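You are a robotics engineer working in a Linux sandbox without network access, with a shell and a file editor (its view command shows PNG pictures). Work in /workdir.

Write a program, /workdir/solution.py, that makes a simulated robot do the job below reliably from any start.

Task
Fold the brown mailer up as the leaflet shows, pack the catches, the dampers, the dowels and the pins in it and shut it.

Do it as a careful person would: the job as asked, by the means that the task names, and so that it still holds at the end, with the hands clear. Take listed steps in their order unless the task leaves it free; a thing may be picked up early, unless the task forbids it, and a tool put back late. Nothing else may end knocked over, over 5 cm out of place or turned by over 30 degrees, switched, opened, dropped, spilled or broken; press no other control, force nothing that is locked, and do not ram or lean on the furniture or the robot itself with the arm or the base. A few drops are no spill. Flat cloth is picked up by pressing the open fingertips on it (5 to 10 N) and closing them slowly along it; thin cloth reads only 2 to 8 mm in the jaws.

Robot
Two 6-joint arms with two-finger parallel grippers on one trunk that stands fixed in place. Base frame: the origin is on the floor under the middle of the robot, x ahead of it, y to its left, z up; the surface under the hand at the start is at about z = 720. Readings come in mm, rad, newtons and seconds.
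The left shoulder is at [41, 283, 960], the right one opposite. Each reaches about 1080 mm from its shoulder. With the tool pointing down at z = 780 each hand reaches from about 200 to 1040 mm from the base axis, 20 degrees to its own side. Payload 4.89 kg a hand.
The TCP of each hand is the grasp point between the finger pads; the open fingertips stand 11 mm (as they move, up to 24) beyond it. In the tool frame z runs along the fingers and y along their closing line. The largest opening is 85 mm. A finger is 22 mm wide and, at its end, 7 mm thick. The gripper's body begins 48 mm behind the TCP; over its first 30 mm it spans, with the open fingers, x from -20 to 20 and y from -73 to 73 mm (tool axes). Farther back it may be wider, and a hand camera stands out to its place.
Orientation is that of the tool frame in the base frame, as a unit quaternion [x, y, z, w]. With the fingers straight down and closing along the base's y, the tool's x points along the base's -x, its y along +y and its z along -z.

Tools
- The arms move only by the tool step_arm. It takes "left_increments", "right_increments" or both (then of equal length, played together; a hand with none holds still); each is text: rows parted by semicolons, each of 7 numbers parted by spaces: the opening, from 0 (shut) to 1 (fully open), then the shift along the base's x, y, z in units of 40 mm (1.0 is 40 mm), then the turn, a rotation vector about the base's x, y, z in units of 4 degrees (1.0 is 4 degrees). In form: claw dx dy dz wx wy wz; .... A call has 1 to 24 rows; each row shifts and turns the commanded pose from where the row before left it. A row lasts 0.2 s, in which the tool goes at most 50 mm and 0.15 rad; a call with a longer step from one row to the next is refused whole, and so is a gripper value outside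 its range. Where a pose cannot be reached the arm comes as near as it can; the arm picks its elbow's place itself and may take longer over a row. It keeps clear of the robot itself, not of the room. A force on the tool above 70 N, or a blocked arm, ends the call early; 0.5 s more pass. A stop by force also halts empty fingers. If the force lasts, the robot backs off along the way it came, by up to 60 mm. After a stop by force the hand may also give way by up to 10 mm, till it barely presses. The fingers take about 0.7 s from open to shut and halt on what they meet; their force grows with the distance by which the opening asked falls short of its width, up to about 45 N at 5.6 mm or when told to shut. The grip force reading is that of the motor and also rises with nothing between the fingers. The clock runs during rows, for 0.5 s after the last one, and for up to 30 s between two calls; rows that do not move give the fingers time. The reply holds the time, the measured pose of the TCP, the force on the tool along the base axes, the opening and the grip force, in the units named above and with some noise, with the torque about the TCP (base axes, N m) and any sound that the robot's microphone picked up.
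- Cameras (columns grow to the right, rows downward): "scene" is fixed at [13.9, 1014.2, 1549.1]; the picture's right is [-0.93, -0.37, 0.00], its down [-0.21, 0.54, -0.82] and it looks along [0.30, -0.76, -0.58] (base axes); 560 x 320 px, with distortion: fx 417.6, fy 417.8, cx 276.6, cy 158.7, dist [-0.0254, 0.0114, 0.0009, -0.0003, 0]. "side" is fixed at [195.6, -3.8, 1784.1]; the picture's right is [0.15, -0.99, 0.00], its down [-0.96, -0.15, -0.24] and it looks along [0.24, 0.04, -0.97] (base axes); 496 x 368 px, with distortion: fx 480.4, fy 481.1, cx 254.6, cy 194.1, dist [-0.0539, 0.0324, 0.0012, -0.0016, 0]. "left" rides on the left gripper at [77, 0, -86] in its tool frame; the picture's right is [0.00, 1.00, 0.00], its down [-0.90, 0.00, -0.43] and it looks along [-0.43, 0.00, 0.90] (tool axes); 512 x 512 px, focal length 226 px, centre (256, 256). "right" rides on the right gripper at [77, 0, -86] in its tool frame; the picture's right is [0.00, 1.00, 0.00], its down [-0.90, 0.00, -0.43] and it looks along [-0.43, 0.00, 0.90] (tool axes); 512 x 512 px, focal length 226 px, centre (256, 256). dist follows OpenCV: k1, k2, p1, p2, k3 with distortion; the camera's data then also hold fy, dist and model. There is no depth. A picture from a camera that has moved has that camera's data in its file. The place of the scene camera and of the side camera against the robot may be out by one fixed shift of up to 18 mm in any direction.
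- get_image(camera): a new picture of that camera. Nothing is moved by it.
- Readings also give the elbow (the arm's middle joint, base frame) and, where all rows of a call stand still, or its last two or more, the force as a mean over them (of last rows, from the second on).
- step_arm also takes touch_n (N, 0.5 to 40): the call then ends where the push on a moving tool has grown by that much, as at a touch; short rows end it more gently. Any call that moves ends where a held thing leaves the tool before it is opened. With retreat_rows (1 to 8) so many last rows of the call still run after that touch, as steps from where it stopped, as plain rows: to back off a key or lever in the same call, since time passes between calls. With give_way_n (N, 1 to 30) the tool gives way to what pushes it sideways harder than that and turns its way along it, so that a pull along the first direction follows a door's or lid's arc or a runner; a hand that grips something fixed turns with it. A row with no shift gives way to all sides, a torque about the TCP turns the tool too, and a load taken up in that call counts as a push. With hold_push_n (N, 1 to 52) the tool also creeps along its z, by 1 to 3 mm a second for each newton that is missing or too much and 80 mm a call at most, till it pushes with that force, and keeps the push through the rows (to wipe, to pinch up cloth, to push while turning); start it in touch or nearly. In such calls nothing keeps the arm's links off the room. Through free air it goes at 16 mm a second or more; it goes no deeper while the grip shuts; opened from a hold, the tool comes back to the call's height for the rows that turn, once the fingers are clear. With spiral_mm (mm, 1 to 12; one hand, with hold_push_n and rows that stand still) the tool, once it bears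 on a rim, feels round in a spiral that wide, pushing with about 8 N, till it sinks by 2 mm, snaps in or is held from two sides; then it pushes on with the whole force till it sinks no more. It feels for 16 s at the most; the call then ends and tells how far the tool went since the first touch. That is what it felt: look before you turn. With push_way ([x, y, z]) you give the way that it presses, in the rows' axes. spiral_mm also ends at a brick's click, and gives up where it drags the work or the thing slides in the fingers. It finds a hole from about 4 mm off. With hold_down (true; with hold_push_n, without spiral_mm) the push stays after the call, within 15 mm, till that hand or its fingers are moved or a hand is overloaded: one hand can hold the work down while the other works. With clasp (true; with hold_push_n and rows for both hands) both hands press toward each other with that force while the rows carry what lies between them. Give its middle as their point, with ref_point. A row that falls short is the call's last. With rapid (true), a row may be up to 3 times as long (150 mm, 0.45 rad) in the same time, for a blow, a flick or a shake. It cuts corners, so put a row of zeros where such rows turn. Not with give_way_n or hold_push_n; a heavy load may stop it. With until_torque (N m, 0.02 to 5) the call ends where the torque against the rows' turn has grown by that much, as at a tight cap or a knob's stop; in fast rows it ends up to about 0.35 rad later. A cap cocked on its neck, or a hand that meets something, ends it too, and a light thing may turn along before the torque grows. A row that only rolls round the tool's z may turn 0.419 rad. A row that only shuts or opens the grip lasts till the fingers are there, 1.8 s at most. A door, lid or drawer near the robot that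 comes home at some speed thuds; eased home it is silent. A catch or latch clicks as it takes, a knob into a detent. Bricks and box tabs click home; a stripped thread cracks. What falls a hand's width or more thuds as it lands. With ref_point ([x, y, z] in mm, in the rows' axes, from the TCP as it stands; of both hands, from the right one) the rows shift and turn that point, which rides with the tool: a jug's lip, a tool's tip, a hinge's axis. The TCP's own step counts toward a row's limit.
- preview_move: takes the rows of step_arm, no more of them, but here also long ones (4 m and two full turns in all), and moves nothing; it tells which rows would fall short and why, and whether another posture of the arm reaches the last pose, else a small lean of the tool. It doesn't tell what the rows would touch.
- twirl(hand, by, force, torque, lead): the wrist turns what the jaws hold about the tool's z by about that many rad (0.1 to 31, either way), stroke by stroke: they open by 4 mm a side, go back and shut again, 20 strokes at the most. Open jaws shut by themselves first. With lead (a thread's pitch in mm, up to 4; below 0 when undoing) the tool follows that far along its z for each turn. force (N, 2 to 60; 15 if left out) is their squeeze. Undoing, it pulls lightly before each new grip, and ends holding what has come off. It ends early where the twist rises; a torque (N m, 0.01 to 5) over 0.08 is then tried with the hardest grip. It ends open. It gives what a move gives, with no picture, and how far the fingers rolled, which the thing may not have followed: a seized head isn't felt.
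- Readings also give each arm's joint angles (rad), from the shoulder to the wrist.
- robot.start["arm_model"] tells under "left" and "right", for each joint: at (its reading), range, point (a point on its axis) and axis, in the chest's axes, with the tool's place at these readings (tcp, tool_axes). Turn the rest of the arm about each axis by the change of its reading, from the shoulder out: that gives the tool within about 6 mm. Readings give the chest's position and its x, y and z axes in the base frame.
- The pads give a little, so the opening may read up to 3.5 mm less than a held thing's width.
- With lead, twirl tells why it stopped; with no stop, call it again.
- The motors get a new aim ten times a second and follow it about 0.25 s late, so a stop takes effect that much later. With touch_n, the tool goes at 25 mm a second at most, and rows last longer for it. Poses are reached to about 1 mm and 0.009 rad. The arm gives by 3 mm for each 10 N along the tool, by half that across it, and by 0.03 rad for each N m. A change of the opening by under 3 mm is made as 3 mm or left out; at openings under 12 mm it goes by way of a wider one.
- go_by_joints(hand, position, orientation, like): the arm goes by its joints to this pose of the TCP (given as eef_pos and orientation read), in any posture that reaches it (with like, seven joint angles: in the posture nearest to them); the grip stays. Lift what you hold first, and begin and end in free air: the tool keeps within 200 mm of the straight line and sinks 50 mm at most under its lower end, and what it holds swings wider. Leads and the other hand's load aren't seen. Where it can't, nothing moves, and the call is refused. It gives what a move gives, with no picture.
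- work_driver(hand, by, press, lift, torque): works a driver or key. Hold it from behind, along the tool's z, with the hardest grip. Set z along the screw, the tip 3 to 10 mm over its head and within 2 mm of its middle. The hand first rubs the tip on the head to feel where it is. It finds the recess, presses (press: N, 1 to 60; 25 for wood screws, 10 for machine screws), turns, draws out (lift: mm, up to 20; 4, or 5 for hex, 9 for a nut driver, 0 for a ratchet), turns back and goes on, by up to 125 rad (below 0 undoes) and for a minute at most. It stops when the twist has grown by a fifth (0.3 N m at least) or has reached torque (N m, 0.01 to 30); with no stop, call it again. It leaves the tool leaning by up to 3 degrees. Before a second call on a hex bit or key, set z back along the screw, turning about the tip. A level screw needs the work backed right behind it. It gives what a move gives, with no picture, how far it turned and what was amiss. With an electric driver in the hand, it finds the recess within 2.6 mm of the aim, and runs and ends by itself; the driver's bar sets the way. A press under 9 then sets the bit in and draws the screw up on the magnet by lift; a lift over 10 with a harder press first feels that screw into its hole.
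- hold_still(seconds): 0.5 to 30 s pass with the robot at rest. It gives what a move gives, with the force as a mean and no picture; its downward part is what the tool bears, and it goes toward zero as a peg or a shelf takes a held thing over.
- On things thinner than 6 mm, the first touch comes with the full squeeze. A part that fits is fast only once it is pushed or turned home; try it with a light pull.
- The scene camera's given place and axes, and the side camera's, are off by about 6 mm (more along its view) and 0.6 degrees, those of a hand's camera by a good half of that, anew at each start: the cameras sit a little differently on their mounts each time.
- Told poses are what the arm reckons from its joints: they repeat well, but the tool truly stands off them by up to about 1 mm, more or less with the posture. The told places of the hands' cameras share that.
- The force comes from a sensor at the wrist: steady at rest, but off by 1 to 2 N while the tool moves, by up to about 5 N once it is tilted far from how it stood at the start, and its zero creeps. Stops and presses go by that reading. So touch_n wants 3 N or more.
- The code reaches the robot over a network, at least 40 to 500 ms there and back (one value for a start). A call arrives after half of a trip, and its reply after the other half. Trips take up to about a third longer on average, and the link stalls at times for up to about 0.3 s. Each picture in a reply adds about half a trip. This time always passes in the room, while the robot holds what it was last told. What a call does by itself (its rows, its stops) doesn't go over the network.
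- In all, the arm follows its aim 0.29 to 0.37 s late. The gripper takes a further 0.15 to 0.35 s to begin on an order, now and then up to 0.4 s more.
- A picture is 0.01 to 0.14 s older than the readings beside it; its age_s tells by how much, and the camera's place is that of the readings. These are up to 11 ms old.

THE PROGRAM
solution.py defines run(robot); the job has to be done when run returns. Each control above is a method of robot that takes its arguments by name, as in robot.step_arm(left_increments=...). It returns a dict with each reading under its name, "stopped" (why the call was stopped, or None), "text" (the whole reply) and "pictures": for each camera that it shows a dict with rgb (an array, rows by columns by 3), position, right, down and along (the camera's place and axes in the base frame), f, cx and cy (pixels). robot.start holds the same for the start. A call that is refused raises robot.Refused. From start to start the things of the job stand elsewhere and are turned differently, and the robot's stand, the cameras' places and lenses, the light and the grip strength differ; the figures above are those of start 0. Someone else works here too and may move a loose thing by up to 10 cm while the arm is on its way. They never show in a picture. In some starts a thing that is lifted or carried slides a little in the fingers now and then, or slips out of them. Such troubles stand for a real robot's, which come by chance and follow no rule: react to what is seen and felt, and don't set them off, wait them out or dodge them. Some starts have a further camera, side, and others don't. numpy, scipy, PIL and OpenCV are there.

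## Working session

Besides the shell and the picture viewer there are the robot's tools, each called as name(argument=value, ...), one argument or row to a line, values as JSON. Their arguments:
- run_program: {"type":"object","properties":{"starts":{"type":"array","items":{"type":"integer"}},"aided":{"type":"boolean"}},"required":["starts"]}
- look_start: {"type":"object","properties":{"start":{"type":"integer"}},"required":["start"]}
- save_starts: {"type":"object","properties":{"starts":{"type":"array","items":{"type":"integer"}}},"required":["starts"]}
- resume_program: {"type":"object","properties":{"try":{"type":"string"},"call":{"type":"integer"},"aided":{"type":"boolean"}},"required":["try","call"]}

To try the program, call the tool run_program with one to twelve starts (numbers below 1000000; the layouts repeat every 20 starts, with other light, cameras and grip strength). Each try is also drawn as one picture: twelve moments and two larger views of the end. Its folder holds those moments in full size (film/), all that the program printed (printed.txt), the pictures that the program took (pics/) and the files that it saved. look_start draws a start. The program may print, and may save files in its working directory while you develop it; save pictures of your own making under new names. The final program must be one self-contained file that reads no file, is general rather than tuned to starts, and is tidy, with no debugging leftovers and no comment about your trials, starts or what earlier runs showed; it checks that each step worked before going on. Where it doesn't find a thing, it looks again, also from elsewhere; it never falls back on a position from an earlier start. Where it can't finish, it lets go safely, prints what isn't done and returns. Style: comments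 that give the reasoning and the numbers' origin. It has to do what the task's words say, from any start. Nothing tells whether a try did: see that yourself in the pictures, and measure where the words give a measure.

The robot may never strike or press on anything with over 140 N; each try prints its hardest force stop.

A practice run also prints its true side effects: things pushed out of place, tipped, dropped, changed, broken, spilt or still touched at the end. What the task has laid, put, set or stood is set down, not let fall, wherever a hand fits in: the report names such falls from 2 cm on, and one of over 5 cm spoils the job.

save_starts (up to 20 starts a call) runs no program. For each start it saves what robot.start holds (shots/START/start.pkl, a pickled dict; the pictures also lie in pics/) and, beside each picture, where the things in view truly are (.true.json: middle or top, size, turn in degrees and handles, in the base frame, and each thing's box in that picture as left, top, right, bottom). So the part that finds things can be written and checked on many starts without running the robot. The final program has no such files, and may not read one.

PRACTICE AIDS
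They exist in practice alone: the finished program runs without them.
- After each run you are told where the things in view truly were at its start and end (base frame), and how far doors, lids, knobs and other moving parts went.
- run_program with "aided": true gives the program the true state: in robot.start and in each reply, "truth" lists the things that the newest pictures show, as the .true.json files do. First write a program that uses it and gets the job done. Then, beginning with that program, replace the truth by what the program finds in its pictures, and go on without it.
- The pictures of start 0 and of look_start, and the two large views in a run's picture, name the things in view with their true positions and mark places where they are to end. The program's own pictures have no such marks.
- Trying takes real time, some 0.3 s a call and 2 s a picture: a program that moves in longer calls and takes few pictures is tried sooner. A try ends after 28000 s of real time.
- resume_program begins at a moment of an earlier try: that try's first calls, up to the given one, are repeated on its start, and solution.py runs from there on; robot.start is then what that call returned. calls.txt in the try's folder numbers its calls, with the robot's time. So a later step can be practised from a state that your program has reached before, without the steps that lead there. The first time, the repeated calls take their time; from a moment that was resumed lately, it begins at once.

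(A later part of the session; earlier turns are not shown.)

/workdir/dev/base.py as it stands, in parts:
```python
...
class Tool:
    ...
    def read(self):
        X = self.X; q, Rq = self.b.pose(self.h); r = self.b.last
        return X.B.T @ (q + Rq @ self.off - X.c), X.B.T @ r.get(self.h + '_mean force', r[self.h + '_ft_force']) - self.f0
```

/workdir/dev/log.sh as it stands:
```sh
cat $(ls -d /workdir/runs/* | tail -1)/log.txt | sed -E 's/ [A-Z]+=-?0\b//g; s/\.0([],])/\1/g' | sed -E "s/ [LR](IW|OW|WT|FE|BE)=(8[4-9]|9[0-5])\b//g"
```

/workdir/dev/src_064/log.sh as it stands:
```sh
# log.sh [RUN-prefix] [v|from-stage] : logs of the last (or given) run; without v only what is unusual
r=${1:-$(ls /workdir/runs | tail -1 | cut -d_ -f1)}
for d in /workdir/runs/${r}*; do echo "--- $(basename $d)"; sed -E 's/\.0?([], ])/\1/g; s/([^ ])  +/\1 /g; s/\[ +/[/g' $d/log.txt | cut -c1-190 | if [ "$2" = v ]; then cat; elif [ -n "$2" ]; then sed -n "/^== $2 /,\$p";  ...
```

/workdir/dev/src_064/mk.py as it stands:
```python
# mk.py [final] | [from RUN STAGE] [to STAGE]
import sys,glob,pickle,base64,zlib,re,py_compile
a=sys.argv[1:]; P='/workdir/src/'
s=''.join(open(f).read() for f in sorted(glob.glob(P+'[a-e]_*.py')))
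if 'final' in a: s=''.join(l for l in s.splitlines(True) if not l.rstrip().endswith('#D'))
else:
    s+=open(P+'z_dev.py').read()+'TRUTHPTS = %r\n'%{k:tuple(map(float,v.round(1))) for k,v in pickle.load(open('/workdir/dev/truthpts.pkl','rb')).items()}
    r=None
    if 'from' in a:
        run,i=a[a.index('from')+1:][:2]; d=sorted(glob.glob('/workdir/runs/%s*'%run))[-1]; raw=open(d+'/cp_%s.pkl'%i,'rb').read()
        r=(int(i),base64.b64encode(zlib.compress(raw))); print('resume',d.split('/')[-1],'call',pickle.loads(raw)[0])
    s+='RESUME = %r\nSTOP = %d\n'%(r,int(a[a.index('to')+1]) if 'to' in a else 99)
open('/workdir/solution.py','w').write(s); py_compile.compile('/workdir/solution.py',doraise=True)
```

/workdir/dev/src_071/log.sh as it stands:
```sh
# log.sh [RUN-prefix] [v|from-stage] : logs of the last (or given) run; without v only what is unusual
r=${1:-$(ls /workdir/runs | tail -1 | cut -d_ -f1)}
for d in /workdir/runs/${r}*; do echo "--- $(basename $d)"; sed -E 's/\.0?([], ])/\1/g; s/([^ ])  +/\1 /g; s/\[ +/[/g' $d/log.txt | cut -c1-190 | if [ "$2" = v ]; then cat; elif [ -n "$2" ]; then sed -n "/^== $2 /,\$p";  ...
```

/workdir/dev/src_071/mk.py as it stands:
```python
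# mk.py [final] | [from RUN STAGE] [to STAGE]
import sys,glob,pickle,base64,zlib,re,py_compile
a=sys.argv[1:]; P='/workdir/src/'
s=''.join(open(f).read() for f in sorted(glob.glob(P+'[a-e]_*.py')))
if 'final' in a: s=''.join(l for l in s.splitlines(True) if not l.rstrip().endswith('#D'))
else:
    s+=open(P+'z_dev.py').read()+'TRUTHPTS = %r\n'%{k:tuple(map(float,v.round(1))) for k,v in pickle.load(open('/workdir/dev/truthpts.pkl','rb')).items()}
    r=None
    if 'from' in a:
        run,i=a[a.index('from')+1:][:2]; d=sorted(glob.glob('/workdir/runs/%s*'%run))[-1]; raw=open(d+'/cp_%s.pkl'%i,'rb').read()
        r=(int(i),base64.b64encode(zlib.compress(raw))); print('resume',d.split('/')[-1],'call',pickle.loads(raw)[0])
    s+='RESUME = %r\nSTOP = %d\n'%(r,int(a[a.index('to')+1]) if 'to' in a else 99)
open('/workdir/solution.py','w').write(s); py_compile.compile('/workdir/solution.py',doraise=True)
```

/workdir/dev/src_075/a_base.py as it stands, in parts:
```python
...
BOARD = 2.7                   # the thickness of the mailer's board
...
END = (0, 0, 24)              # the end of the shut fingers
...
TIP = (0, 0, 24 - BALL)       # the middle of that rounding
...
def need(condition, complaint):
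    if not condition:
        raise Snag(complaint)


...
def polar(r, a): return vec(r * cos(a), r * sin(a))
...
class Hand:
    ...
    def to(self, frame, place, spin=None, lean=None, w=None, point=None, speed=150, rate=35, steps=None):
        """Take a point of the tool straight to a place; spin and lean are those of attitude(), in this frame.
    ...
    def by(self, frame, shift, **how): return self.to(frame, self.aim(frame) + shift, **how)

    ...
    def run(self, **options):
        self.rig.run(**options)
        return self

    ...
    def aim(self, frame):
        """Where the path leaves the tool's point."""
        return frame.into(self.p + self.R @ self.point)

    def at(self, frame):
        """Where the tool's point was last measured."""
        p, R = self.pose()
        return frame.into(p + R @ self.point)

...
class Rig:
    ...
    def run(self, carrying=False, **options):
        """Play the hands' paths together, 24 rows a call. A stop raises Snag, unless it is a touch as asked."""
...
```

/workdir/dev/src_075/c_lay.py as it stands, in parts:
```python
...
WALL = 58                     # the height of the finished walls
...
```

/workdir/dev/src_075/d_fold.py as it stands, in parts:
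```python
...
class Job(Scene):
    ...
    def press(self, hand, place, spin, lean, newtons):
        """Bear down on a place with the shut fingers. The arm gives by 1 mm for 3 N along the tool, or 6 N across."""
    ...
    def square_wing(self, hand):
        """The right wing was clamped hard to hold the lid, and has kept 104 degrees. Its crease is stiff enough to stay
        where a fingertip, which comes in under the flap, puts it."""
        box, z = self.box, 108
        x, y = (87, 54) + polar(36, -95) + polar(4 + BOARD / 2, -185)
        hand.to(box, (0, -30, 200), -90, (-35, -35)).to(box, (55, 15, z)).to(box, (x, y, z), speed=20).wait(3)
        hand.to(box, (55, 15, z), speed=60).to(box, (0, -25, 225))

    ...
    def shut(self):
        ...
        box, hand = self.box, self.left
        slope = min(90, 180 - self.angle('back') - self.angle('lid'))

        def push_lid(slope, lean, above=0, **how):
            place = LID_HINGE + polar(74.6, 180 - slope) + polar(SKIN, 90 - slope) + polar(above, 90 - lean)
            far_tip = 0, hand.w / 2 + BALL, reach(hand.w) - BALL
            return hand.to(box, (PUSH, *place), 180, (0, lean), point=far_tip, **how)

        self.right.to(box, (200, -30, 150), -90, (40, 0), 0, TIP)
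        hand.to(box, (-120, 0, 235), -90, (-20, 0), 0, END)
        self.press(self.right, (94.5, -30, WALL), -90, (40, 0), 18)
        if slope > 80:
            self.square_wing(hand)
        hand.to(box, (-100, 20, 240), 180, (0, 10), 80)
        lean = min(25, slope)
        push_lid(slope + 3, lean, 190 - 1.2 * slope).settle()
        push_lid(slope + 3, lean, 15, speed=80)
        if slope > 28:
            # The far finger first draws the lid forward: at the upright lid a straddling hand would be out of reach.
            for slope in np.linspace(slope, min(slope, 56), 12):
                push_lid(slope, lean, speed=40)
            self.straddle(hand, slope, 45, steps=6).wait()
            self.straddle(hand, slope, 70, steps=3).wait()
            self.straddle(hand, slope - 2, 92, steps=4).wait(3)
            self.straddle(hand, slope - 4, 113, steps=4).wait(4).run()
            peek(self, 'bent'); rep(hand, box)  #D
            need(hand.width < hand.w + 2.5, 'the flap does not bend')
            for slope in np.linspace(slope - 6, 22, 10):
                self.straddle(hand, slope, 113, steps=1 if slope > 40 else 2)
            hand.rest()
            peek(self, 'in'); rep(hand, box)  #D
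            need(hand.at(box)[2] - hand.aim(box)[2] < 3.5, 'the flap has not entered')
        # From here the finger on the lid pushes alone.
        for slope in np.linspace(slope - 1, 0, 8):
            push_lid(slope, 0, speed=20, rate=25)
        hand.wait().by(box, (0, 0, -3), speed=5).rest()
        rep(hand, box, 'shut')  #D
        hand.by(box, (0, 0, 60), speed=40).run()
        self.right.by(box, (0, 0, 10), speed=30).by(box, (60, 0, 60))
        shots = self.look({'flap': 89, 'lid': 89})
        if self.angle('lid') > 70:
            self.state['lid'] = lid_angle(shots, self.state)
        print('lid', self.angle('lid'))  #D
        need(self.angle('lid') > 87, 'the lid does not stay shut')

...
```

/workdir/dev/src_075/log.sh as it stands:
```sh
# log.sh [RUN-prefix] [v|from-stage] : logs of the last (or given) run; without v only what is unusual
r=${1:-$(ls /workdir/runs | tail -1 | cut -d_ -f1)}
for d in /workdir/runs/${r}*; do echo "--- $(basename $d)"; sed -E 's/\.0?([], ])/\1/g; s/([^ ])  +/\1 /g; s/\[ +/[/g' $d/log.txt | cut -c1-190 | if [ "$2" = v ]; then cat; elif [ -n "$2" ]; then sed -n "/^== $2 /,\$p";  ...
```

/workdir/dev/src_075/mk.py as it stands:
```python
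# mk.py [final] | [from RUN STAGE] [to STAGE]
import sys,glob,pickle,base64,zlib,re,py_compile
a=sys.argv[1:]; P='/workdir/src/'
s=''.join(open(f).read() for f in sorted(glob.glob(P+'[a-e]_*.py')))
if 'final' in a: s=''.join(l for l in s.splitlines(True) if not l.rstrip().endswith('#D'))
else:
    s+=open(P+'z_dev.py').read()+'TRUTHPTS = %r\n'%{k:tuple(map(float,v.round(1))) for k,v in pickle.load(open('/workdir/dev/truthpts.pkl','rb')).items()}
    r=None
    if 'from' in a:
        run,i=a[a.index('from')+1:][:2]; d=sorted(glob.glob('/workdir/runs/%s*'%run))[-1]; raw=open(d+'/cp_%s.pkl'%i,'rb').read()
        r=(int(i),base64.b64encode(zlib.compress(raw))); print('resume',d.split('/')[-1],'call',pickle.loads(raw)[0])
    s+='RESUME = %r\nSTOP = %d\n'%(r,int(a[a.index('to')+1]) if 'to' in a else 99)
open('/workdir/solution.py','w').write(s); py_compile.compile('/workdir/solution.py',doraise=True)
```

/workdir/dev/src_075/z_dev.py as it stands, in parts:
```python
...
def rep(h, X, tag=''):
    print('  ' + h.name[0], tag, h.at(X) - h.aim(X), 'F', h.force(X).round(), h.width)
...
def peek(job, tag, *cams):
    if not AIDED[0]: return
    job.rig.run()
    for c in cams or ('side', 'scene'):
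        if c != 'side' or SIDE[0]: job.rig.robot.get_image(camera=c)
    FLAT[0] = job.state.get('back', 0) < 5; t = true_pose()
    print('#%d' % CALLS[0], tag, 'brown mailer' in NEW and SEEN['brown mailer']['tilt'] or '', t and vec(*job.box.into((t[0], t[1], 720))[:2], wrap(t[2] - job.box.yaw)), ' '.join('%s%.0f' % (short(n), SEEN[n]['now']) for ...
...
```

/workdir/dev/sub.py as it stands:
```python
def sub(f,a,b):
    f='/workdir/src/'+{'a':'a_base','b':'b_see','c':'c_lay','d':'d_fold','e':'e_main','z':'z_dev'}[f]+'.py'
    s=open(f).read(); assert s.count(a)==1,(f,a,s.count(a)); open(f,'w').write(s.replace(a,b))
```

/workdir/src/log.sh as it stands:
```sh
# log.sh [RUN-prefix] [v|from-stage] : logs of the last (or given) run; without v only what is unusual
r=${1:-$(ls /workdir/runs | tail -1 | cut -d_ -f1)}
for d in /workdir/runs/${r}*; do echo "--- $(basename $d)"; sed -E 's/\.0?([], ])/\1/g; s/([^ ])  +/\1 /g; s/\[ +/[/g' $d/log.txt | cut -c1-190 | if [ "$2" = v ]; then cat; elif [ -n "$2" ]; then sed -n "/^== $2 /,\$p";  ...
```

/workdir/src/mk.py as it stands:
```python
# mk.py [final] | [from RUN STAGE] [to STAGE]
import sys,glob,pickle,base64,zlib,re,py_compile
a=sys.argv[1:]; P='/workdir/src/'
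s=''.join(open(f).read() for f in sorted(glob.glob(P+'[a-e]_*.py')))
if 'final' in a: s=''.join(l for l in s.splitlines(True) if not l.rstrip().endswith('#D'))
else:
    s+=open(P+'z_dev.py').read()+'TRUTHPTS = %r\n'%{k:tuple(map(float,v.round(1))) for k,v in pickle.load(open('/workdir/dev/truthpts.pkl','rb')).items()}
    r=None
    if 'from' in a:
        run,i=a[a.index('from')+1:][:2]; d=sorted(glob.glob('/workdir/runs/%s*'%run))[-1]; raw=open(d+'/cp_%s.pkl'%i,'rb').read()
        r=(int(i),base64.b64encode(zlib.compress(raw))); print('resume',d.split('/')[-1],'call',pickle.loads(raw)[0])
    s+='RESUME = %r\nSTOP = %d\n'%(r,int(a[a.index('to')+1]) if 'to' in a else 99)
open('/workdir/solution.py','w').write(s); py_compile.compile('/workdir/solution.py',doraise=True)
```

View /tmp/v.png

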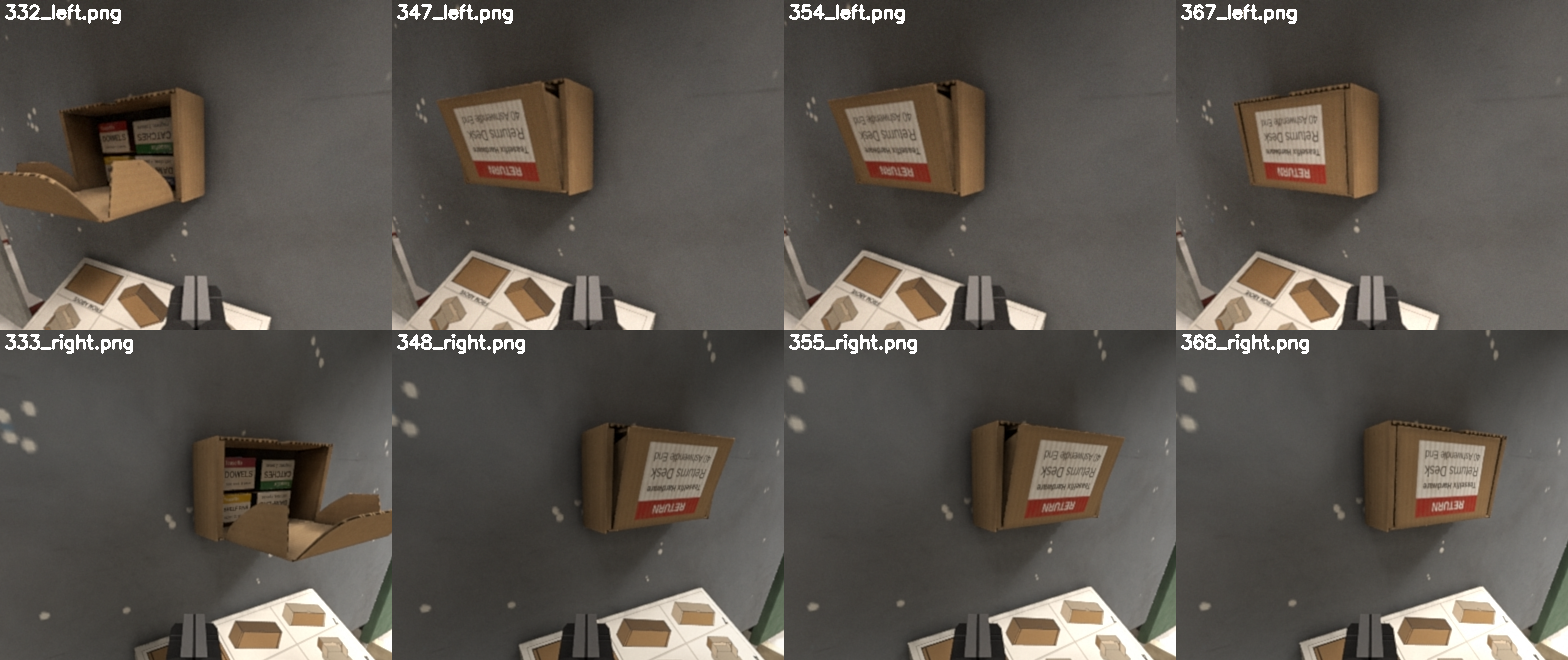

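```bash
cd /workdir; python3 src/mk.py
```

```text
(no output)
```

run_program(
  starts=[119],
  aided=true,
)

```text
start 119: the program ran to its end; ended at 775 s after 315 calls; force stops 0; side effects: none; picture: runs/077_start119/film.png
truly, at the start (base frame, mm): brown mailer middle [472.0, -94.0, 721.0], turned 20.0 degrees; catches middle [391.0, 368.0, 729.0], turned -116.0 degrees; brown mailer inside top [471.0, -90.0, 723.0], turned 20.0 degrees; dampers middle [525.0, 344.0, 729.0], turned -27.0 degrees; dowels middle [534.0, -358.0, 729.0], turned 105.0 degrees; pins middle [357.0, -382.0, 729.0], turned 144.0 degrees; brown mailer right lid wing middle [517.0, 95.0, 721.0], turned to 0.0 degrees (shut 90.0, open 0.0); brown mailer tuck flap middle [390.0, 129.0, 721.0], turned to -0.0 degrees (shut 90.0, open 0.0); brown mailer right back ear middle [556.0, 22.0, 721.0], turned to 0.0 degrees (shut 90.0, open 0.0); brown mailer lid middle [417.0, 58.0, 721.0], turned to -0.0 degrees (shut 90.0, open 0.0); brown mailer back wall middle [444.0, -17.0, 721.0], turned to -0.0 degrees (shut 90.0, open 0.0); brown mailer right wall top middle [619.0, -40.0, 721.0], turned to 0.0 degrees (shut 90.0, open 0.0); brown mailer right outer wall middle [590.0, -51.0, 721.0], turned to -0.0 degrees (shut 90.0, open 0.0); brown mailer right inner wall middle [648.0, -30.0, 721.0], turned to 0.0 degrees (shut 90.0, open 0.0); mailer leaflet middle [799.0, 10.0, 853.0], turned -90.0 degrees; brown mailer left lid wing middle [316.0, 22.0, 721.0], turned to 0.0 degrees (shut 90.0, open 0.0)
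truly, at the end (base frame, mm): brown mailer middle [482.0, -2.0, 721.0], turned -89.0 degrees; brown mailer right wall top middle [483.0, -98.0, 777.0], turned to 86.0 degrees (shut 90.0, open 0.0); brown mailer left wall top middle [480.0, 93.0, 777.0], turned to 88.1 degrees (shut 90.0, open 0.0); brown mailer right outer wall middle [484.0, -101.0, 749.0], turned to 89.5 degrees (shut 90.0, open 0.0); brown mailer left outer wall middle [480.0, 96.0, 749.0], turned to 89.5 degrees (shut 90.0, open 0.0); brown mailer right lid wing middle [483.0, -85.0, 756.0], turned to 101.5 degrees (shut 90.0, open 0.0); brown mailer right inner wall middle [483.0, -94.0, 750.0], turned to 93.2 degrees (shut 90.0, open 0.0); brown mailer left lid wing middle [480.0, 84.0, 756.0], turned to 92.7 degrees (shut 90.0, open 0.0); brown mailer left inner wall middle [480.0, 89.0, 750.0], turned to 91.1 degrees (shut 90.0, open 0.0); brown mailer lid middle [482.0, -2.0, 776.0], turned to 89.7 degrees (shut 90.0, open 0.0); brown mailer back wall middle [535.0, -2.0, 749.0], turned to 91.2 degrees (shut 90.0, open 0.0); brown mailer tuck flap middle [431.0, -3.0, 751.0], turned to 89.9 degrees (shut 90.0, open 0.0); brown mailer front wall middle [428.0, -3.0, 749.0], turned to 89.1 degrees (shut 90.0, open 0.0); mailer leaflet middle [799.0, 10.0, 853.0], turned -90.0 degrees
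truly, parts that move: brown mailer right lid wing turns from 90 (shut) to 0 (open) degrees: 0 at the start, 0 to 172 on the way, 101.5 at the end; brown mailer tuck flap turns from 90 (shut) to 0 (open) degrees: -0 at the start, -2.1 to 110.3 on the way, 89.9 at the end; brown mailer right back ear turns from 90 (shut) to 0 (open) degrees: 0 at the start, -0.2 to 163.9 on the way, 89.5 at the end; brown mailer lid turns from 90 (shut) to 0 (open) degrees: -0 at the start, -2 to 89.7 on the way, 89.7 at the end; brown mailer back wall turns from 90 (shut) to 0 (open) degrees: -0 at the start, -0 to 135.3 on the way, 91.2 at the end; brown mailer right wall top turns from 90 (shut) to 0 (open) degrees: 0 at the start, 0 to 99.5 on the way, 86 at the end; brown mailer right outer wall turns from 90 (shut) to 0 (open) degrees: -0 at the start, -0.4 to 90.5 on the way, 89.5 at the end; brown mailer right inner wall turns from 90 (shut) to 0 (open) degrees: 0 at the start, 0 to 110.9 on the way, 93.2 at the end
```

```bash
cd /workdir; sh src/log.sh 077 13 | head -50; sh src/log.sh 077 v | grep look | tail -14 | cut -c1-70
```

```text
--- 077_start119
== 13 folding the wings and the flap at call 275
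#278 look [473.5 -12.2 -91.1] ag 0.94 [0.2 -0.7 -0.3] 
  l lid [0.3 -0.1 1.5] F [-0 0 2] 2.7
  r wing [0.2 -1.4 1.1] F [-0 -5 0] 7.5
  l wing [0 0.1 0.3] F [-3 1 1] 10.8
#296 look [481.8 -2.4 -89.4] ag 0.97 [-0.4 -0.4 -0.4] Fl50 Lw96 Rw106 | LLW93 RLW104 TF54
== 14 shutting the lid at call 296
  r press [-0.3 0.9 5.4] F [-0 -1 17] 0.0
#307 bent [-0.1 0.2 0.5] BW91 L38 RLW92 TF110
  l [-0.4 -0.7 2.2] F [-1 -2 3] 35.7
#310 in [-0.1 0.2 0.5] L67
  l [-0.6 -1 1.5] F [2 -3 3] 35.1
  l shut [-0.9 0 1.2] F [0 1 1] 34.8
#315 look [481 -2.2 -89 ] ag 0.93 [-0.3 -0.9 -0.1] Li83 Fl90 | L90 RLW102 TF90
lid 89.5
The mailer is folded, packed and shut.
#139 look [475.5 -1.3 -90.4] ag 0.90 [0.3 -0.5 -0.4] Fr66 | RIW3 RWT5
#151 look [474.2 -11.8 -90.5] ag 0.92 [-0.9 -1.5 -0.3] Lo40 | FW90 LOW
#160 look [475.3 -12.3 -90.4] ag 0.94 [-0.7 0.3 -0.4] Fr66 Ba89 | BW88
#189 look [474.7 -11.8 -90.5] ag 0.96 [0.2 -1.3 -0.1] 
#194 look [475.1 -12.2 -90.7] ag 0.93 [0.8 -0.7 -0.2] 
#218 look [473 -11.5 -91.2] ag 0.82 [-0.4 -1.1 -0.4] 
#223 look [473.5 -12.2 -91.1] ag 0.93 [0.1 -0.7 -0.3] 
#227 look [474 -12.4 -91.2] ag 0.96 [0.4 -0.1 -0.4] 
#241 look [474 -12.4 -91.2] ag 0.94 [0.4 -0.1 -0.4] 
#254 look [473.7 -11.9 -90.9] ag 0.93 [-0.2 -0.2 0.1] 
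#267 look [473.6 -12.3 -90.7] ag 0.91 [0.1 -0.3 0.2] 
#278 look [473.5 -12.2 -91.1] ag 0.94 [0.2 -0.7 -0.3] 
#296 look [481.8 -2.4 -89.4] ag 0.97 [-0.4 -0.4 -0.4] Fl50 Lw96 Rw106 
#315 look [481 -2.2 -89 ] ag 0.93 [-0.3 -0.9 -0.1] Li83 Fl90 | L90 RLW
```

```bash
cd /workdir; cat > /tmp/e.py <<'EOF'
exec(open('/workdir/dev/sub.py').read())
sub('d','''        self.right.to(box, (200, -30, 150), -90, (40, 0), 0, TIP)
        hand.to(box, (-120, 0, 235), -90, (-20, 0), 0, END)
        self.press(self.right, (94.5, -30, WALL), -90, (40, 0), 18)
        if slope > 80:
            self.square_wing(hand)
        hand.to(box, (-100, 20, 240), 180, (0, 10), 80)
''','''        tucked = slope < 28                                   # lower than that, the flap's edge is inside already
        if not tucked:
            self.right.to(box, (200, -30, 150), -90, (40, 0), 0, TIP)
            hand.to(box, (-120, 0, 235), -90, (-20, 0), 0, END)
            self.press(self.right, (94.5, -30, WALL), -90, (40, 0), 18)
        if slope > 80:
            self.square_wing(hand)
        hand.to(box, (-100, 20, 240), 180, (0, 10), 80, END)
''')
sub('d','''        if slope > 28:
            # The far finger''','''        if not tucked:
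            # The far finger''')
sub('d','''            need(hand.at(box)[2] - hand.aim(box)[2] < 3.5, 'the flap has not entered')
''','''            need(hand.at(box)[2] - hand.aim(box)[2] < 3.5, 'the flap has not entered')
            # The holding finger overhangs its wall by 2 or 3 mm, and would be in the way of the lid's edge.
            self.right.by(box, (0, 0, 8), speed=30).by(box, (60, 0, 60)).run()
            peek(self, 'free'); rep(hand, box)  #D
''')
sub('d','''        self.right.by(box, (0, 0, 10), speed=30).by(box, (60, 0, 60))
        shots''','''        shots''')
sub('d','''polar(36, -95) + polar(4 + BOARD / 2, -185)''','''polar(36, -95) - (6.5 + BOARD / 2, 0)      # 6.5: half of the shut fingertips''')
EOF
python3 /tmp/e.py; python3 src/mk.py from 077_start119 14
```

```text
resume 077_start119 call 296
```

resume_program(
  try="077_start119",
  call=296,
  aided=true,
)

```text
start 119: the program ran to its end; ended at 776 s after 22 calls; force stops 0; side effects: none; picture: runs/078_start119/film.png
truly, at the start (base frame, mm): brown mailer middle [472.0, -94.0, 721.0], turned 20.0 degrees; catches middle [391.0, 368.0, 729.0], turned -116.0 degrees; brown mailer inside top [471.0, -90.0, 723.0], turned 20.0 degrees; dampers middle [525.0, 344.0, 729.0], turned -27.0 degrees; dowels middle [534.0, -358.0, 729.0], turned 105.0 degrees; pins middle [357.0, -382.0, 729.0], turned 144.0 degrees; brown mailer right lid wing middle [517.0, 95.0, 721.0], turned to 0.0 degrees (shut 90.0, open 0.0); brown mailer tuck flap middle [390.0, 129.0, 721.0], turned to -0.0 degrees (shut 90.0, open 0.0); brown mailer right back ear middle [556.0, 22.0, 721.0], turned to 0.0 degrees (shut 90.0, open 0.0); brown mailer lid middle [417.0, 58.0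, 721.0], turned to -0.0 degrees (shut 90.0, open 0.0); brown mailer back wall middle [444.0, -17.0, 721.0], turned to -0.0 degrees (shut 90.0, open 0.0); brown mailer right wall top middle [619.0, -40.0, 721.0], turned to 0.0 degrees (shut 90.0, open 0.0); brown mailer right outer wall middle [590.0, -51.0, 721.0], turned to -0.0 degrees (shut 90.0, open 0.0); brown mailer right inner wall middle [648.0, -30.0, 721.0], turned to 0.0 degrees (shut 90.0, open 0.0); mailer leaflet middle [799.0, 10.0, 853.0], turned -90.0 degrees; brown mailer left lid wing middle [316.0, 22.0, 721.0], turned to 0.0 degrees (shut 90.0, open 0.0)
truly, at the end (base frame, mm): brown mailer right wall top middle [487.0, -99.0, 777.0], turned to 85.9 degrees (shut 90.0, open 0.0); brown mailer left wall top middle [484.0, 92.0, 777.0], turned to 88.1 degrees (shut 90.0, open 0.0); brown mailer right outer wall middle [487.0, -102.0, 749.0], turned to 89.5 degrees (shut 90.0, open 0.0); brown mailer right lid wing middle [487.0, -89.0, 755.0], turned to 94.4 degrees (shut 90.0, open 0.0); brown mailer left outer wall middle [484.0, 95.0, 749.0], turned to 89.5 degrees (shut 90.0, open 0.0); brown mailer right inner wall middle [487.0, -95.0, 750.0], turned to 93.3 degrees (shut 90.0, open 0.0); brown mailer left lid wing middle [484.0, 83.0, 755.0], turned to 92.6 degrees (shut 90.0, open 0.0); brown mailer left inner wall middle [484.0, 88.0, 750.0], turned to 91.1 degrees (shut 90.0, open 0.0); brown mailer lid middle [486.0, -3.0, 775.0], turned to 90.5 degrees (shut 90.0, open 0.0); brown mailer back wall middle [539.0, -2.0, 749.0], turned to 91.3 degrees (shut 90.0, open 0.0); brown mailer tuck flap middle [434.0, -4.0, 749.0], turned to 89.0 degrees (shut 90.0, open 0.0); brown mailer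 front wall middle [431.0, -4.0, 749.0], turned to 89.1 degrees (shut 90.0, open 0.0); mailer leaflet middle [799.0, 10.0, 853.0], turned -90.0 degrees
truly, parts that move: brown mailer right lid wing turns from 90 (shut) to 0 (open) degrees: 0 at the start, 0 to 172 on the way, 94.4 at the end; brown mailer tuck flap turns from 90 (shut) to 0 (open) degrees: -0 at the start, -2.1 to 110.3 on the way, 89 at the end; brown mailer right back ear turns from 90 (shut) to 0 (open) degrees: 0 at the start, -0.2 to 163.9 on the way, 89.5 at the end; brown mailer lid turns from 90 (shut) to 0 (open) degrees: -0 at the start, -2 to 90.5 on the way, 90.5 at the end; brown mailer back wall turns from 90 (shut) to 0 (open) degrees: -0 at the start, -0 to 135.3 on the way, 91.3 at the end; brown mailer right wall top turns from 90 (shut) to 0 (open) degrees: 0 at the start, 0 to 99.5 on the way, 85.9 at the end; brown mailer right outer wall turns from 90 (shut) to 0 (open) degrees: -0 at the start, -0.4 to 90.5 on the way, 89.5 at the end; brown mailer right inner wall turns from 90 (shut) to 0 (open) degrees: 0 at the start, 0 to 110.9 on the way, 93.3 at the end
```

```bash
cd /workdir; sh src/log.sh "" v | head -30
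```

```text
--- 078_start119
== 14 shutting the lid at call 297
  r press [-0.5 0.7 4.5] F [-1 -1 17] 0.0
#307 bent [0.6 0.2 0.5] BW91 FW90 L38 RBE90 RFE90 RIW93 RLW94 ROW90 RWT86 TF110
  l [0.2 -0.9 1.4] F [0 -2 3] 35.7
#310 in [0.6 0.2 0.5] L68
  l [-0.1 -2 1 ] F [1 -3 3] 35.1
#313 free [0.4 5.1 0.8] TF104
  l [-0.3 -1 0 ] F [0 -1 2] 34.8
  l shut [-0.3 -0 0.1] F [-0 1 1] 33.9
#318 look [484.6 -3 -88.9] ag 0.90 [-0.3 -0.9 0.1] Fr90 Ba91 Li83 Fl81 Lw96 Rw106 | LFE90 LIW91 LLW93 LOW90 LWT88 L90 TF89
lid 90.5
The mailer is folded, packed and shut.
```

```bash
cd /workdir; ls; diff -r dev/src_075 src
```

```text
__pycache__
dev
pics
runs
shots
solution.py
src
start0
diff -r dev/src_075/d_fold.py src/d_fold.py
462c462
<         x, y = (87, 54) + polar(36, -95) + polar(4 + BOARD / 2, -185)
---
>         x, y = (87, 54) + polar(36, -95) - (6.5 + BOARD / 2, 0)      # 6.5: half of the shut fingertips
485,487c485,489
<         self.right.to(box, (200, -30, 150), -90, (40, 0), 0, TIP)
<         hand.to(box, (-120, 0, 235), -90, (-20, 0), 0, END)
<         self.press(self.right, (94.5, -30, WALL), -90, (40, 0), 18)
---
>         tucked = slope < 28                                   # lower than that, the flap's edge is inside already
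>         if not tucked:
>             self.right.to(box, (200, -30, 150), -90, (40, 0), 0, TIP)
>             hand.to(box, (-120, 0, 235), -90, (-20, 0), 0, END)
>             self.press(self.right, (94.5, -30, WALL), -90, (40, 0), 18)
490c492
<         hand.to(box, (-100, 20, 240), 180, (0, 10), 80)
---
>         hand.to(box, (-100, 20, 240), 180, (0, 10), 80, END)
494c496
<         if slope > 28:
---
>         if not tucked:
508a511,513
>             # The holding finger overhangs its wall by 2 or 3 mm, and would be in the way of the lid's edge.
>             self.right.by(box, (0, 0, 8), speed=30).by(box, (60, 0, 60)).run()
>             peek(self, 'free'); rep(hand, box)  #D
515d519
<         self.right.by(box, (0, 0, 10), speed=30).by(box, (60, 0, 60))
```

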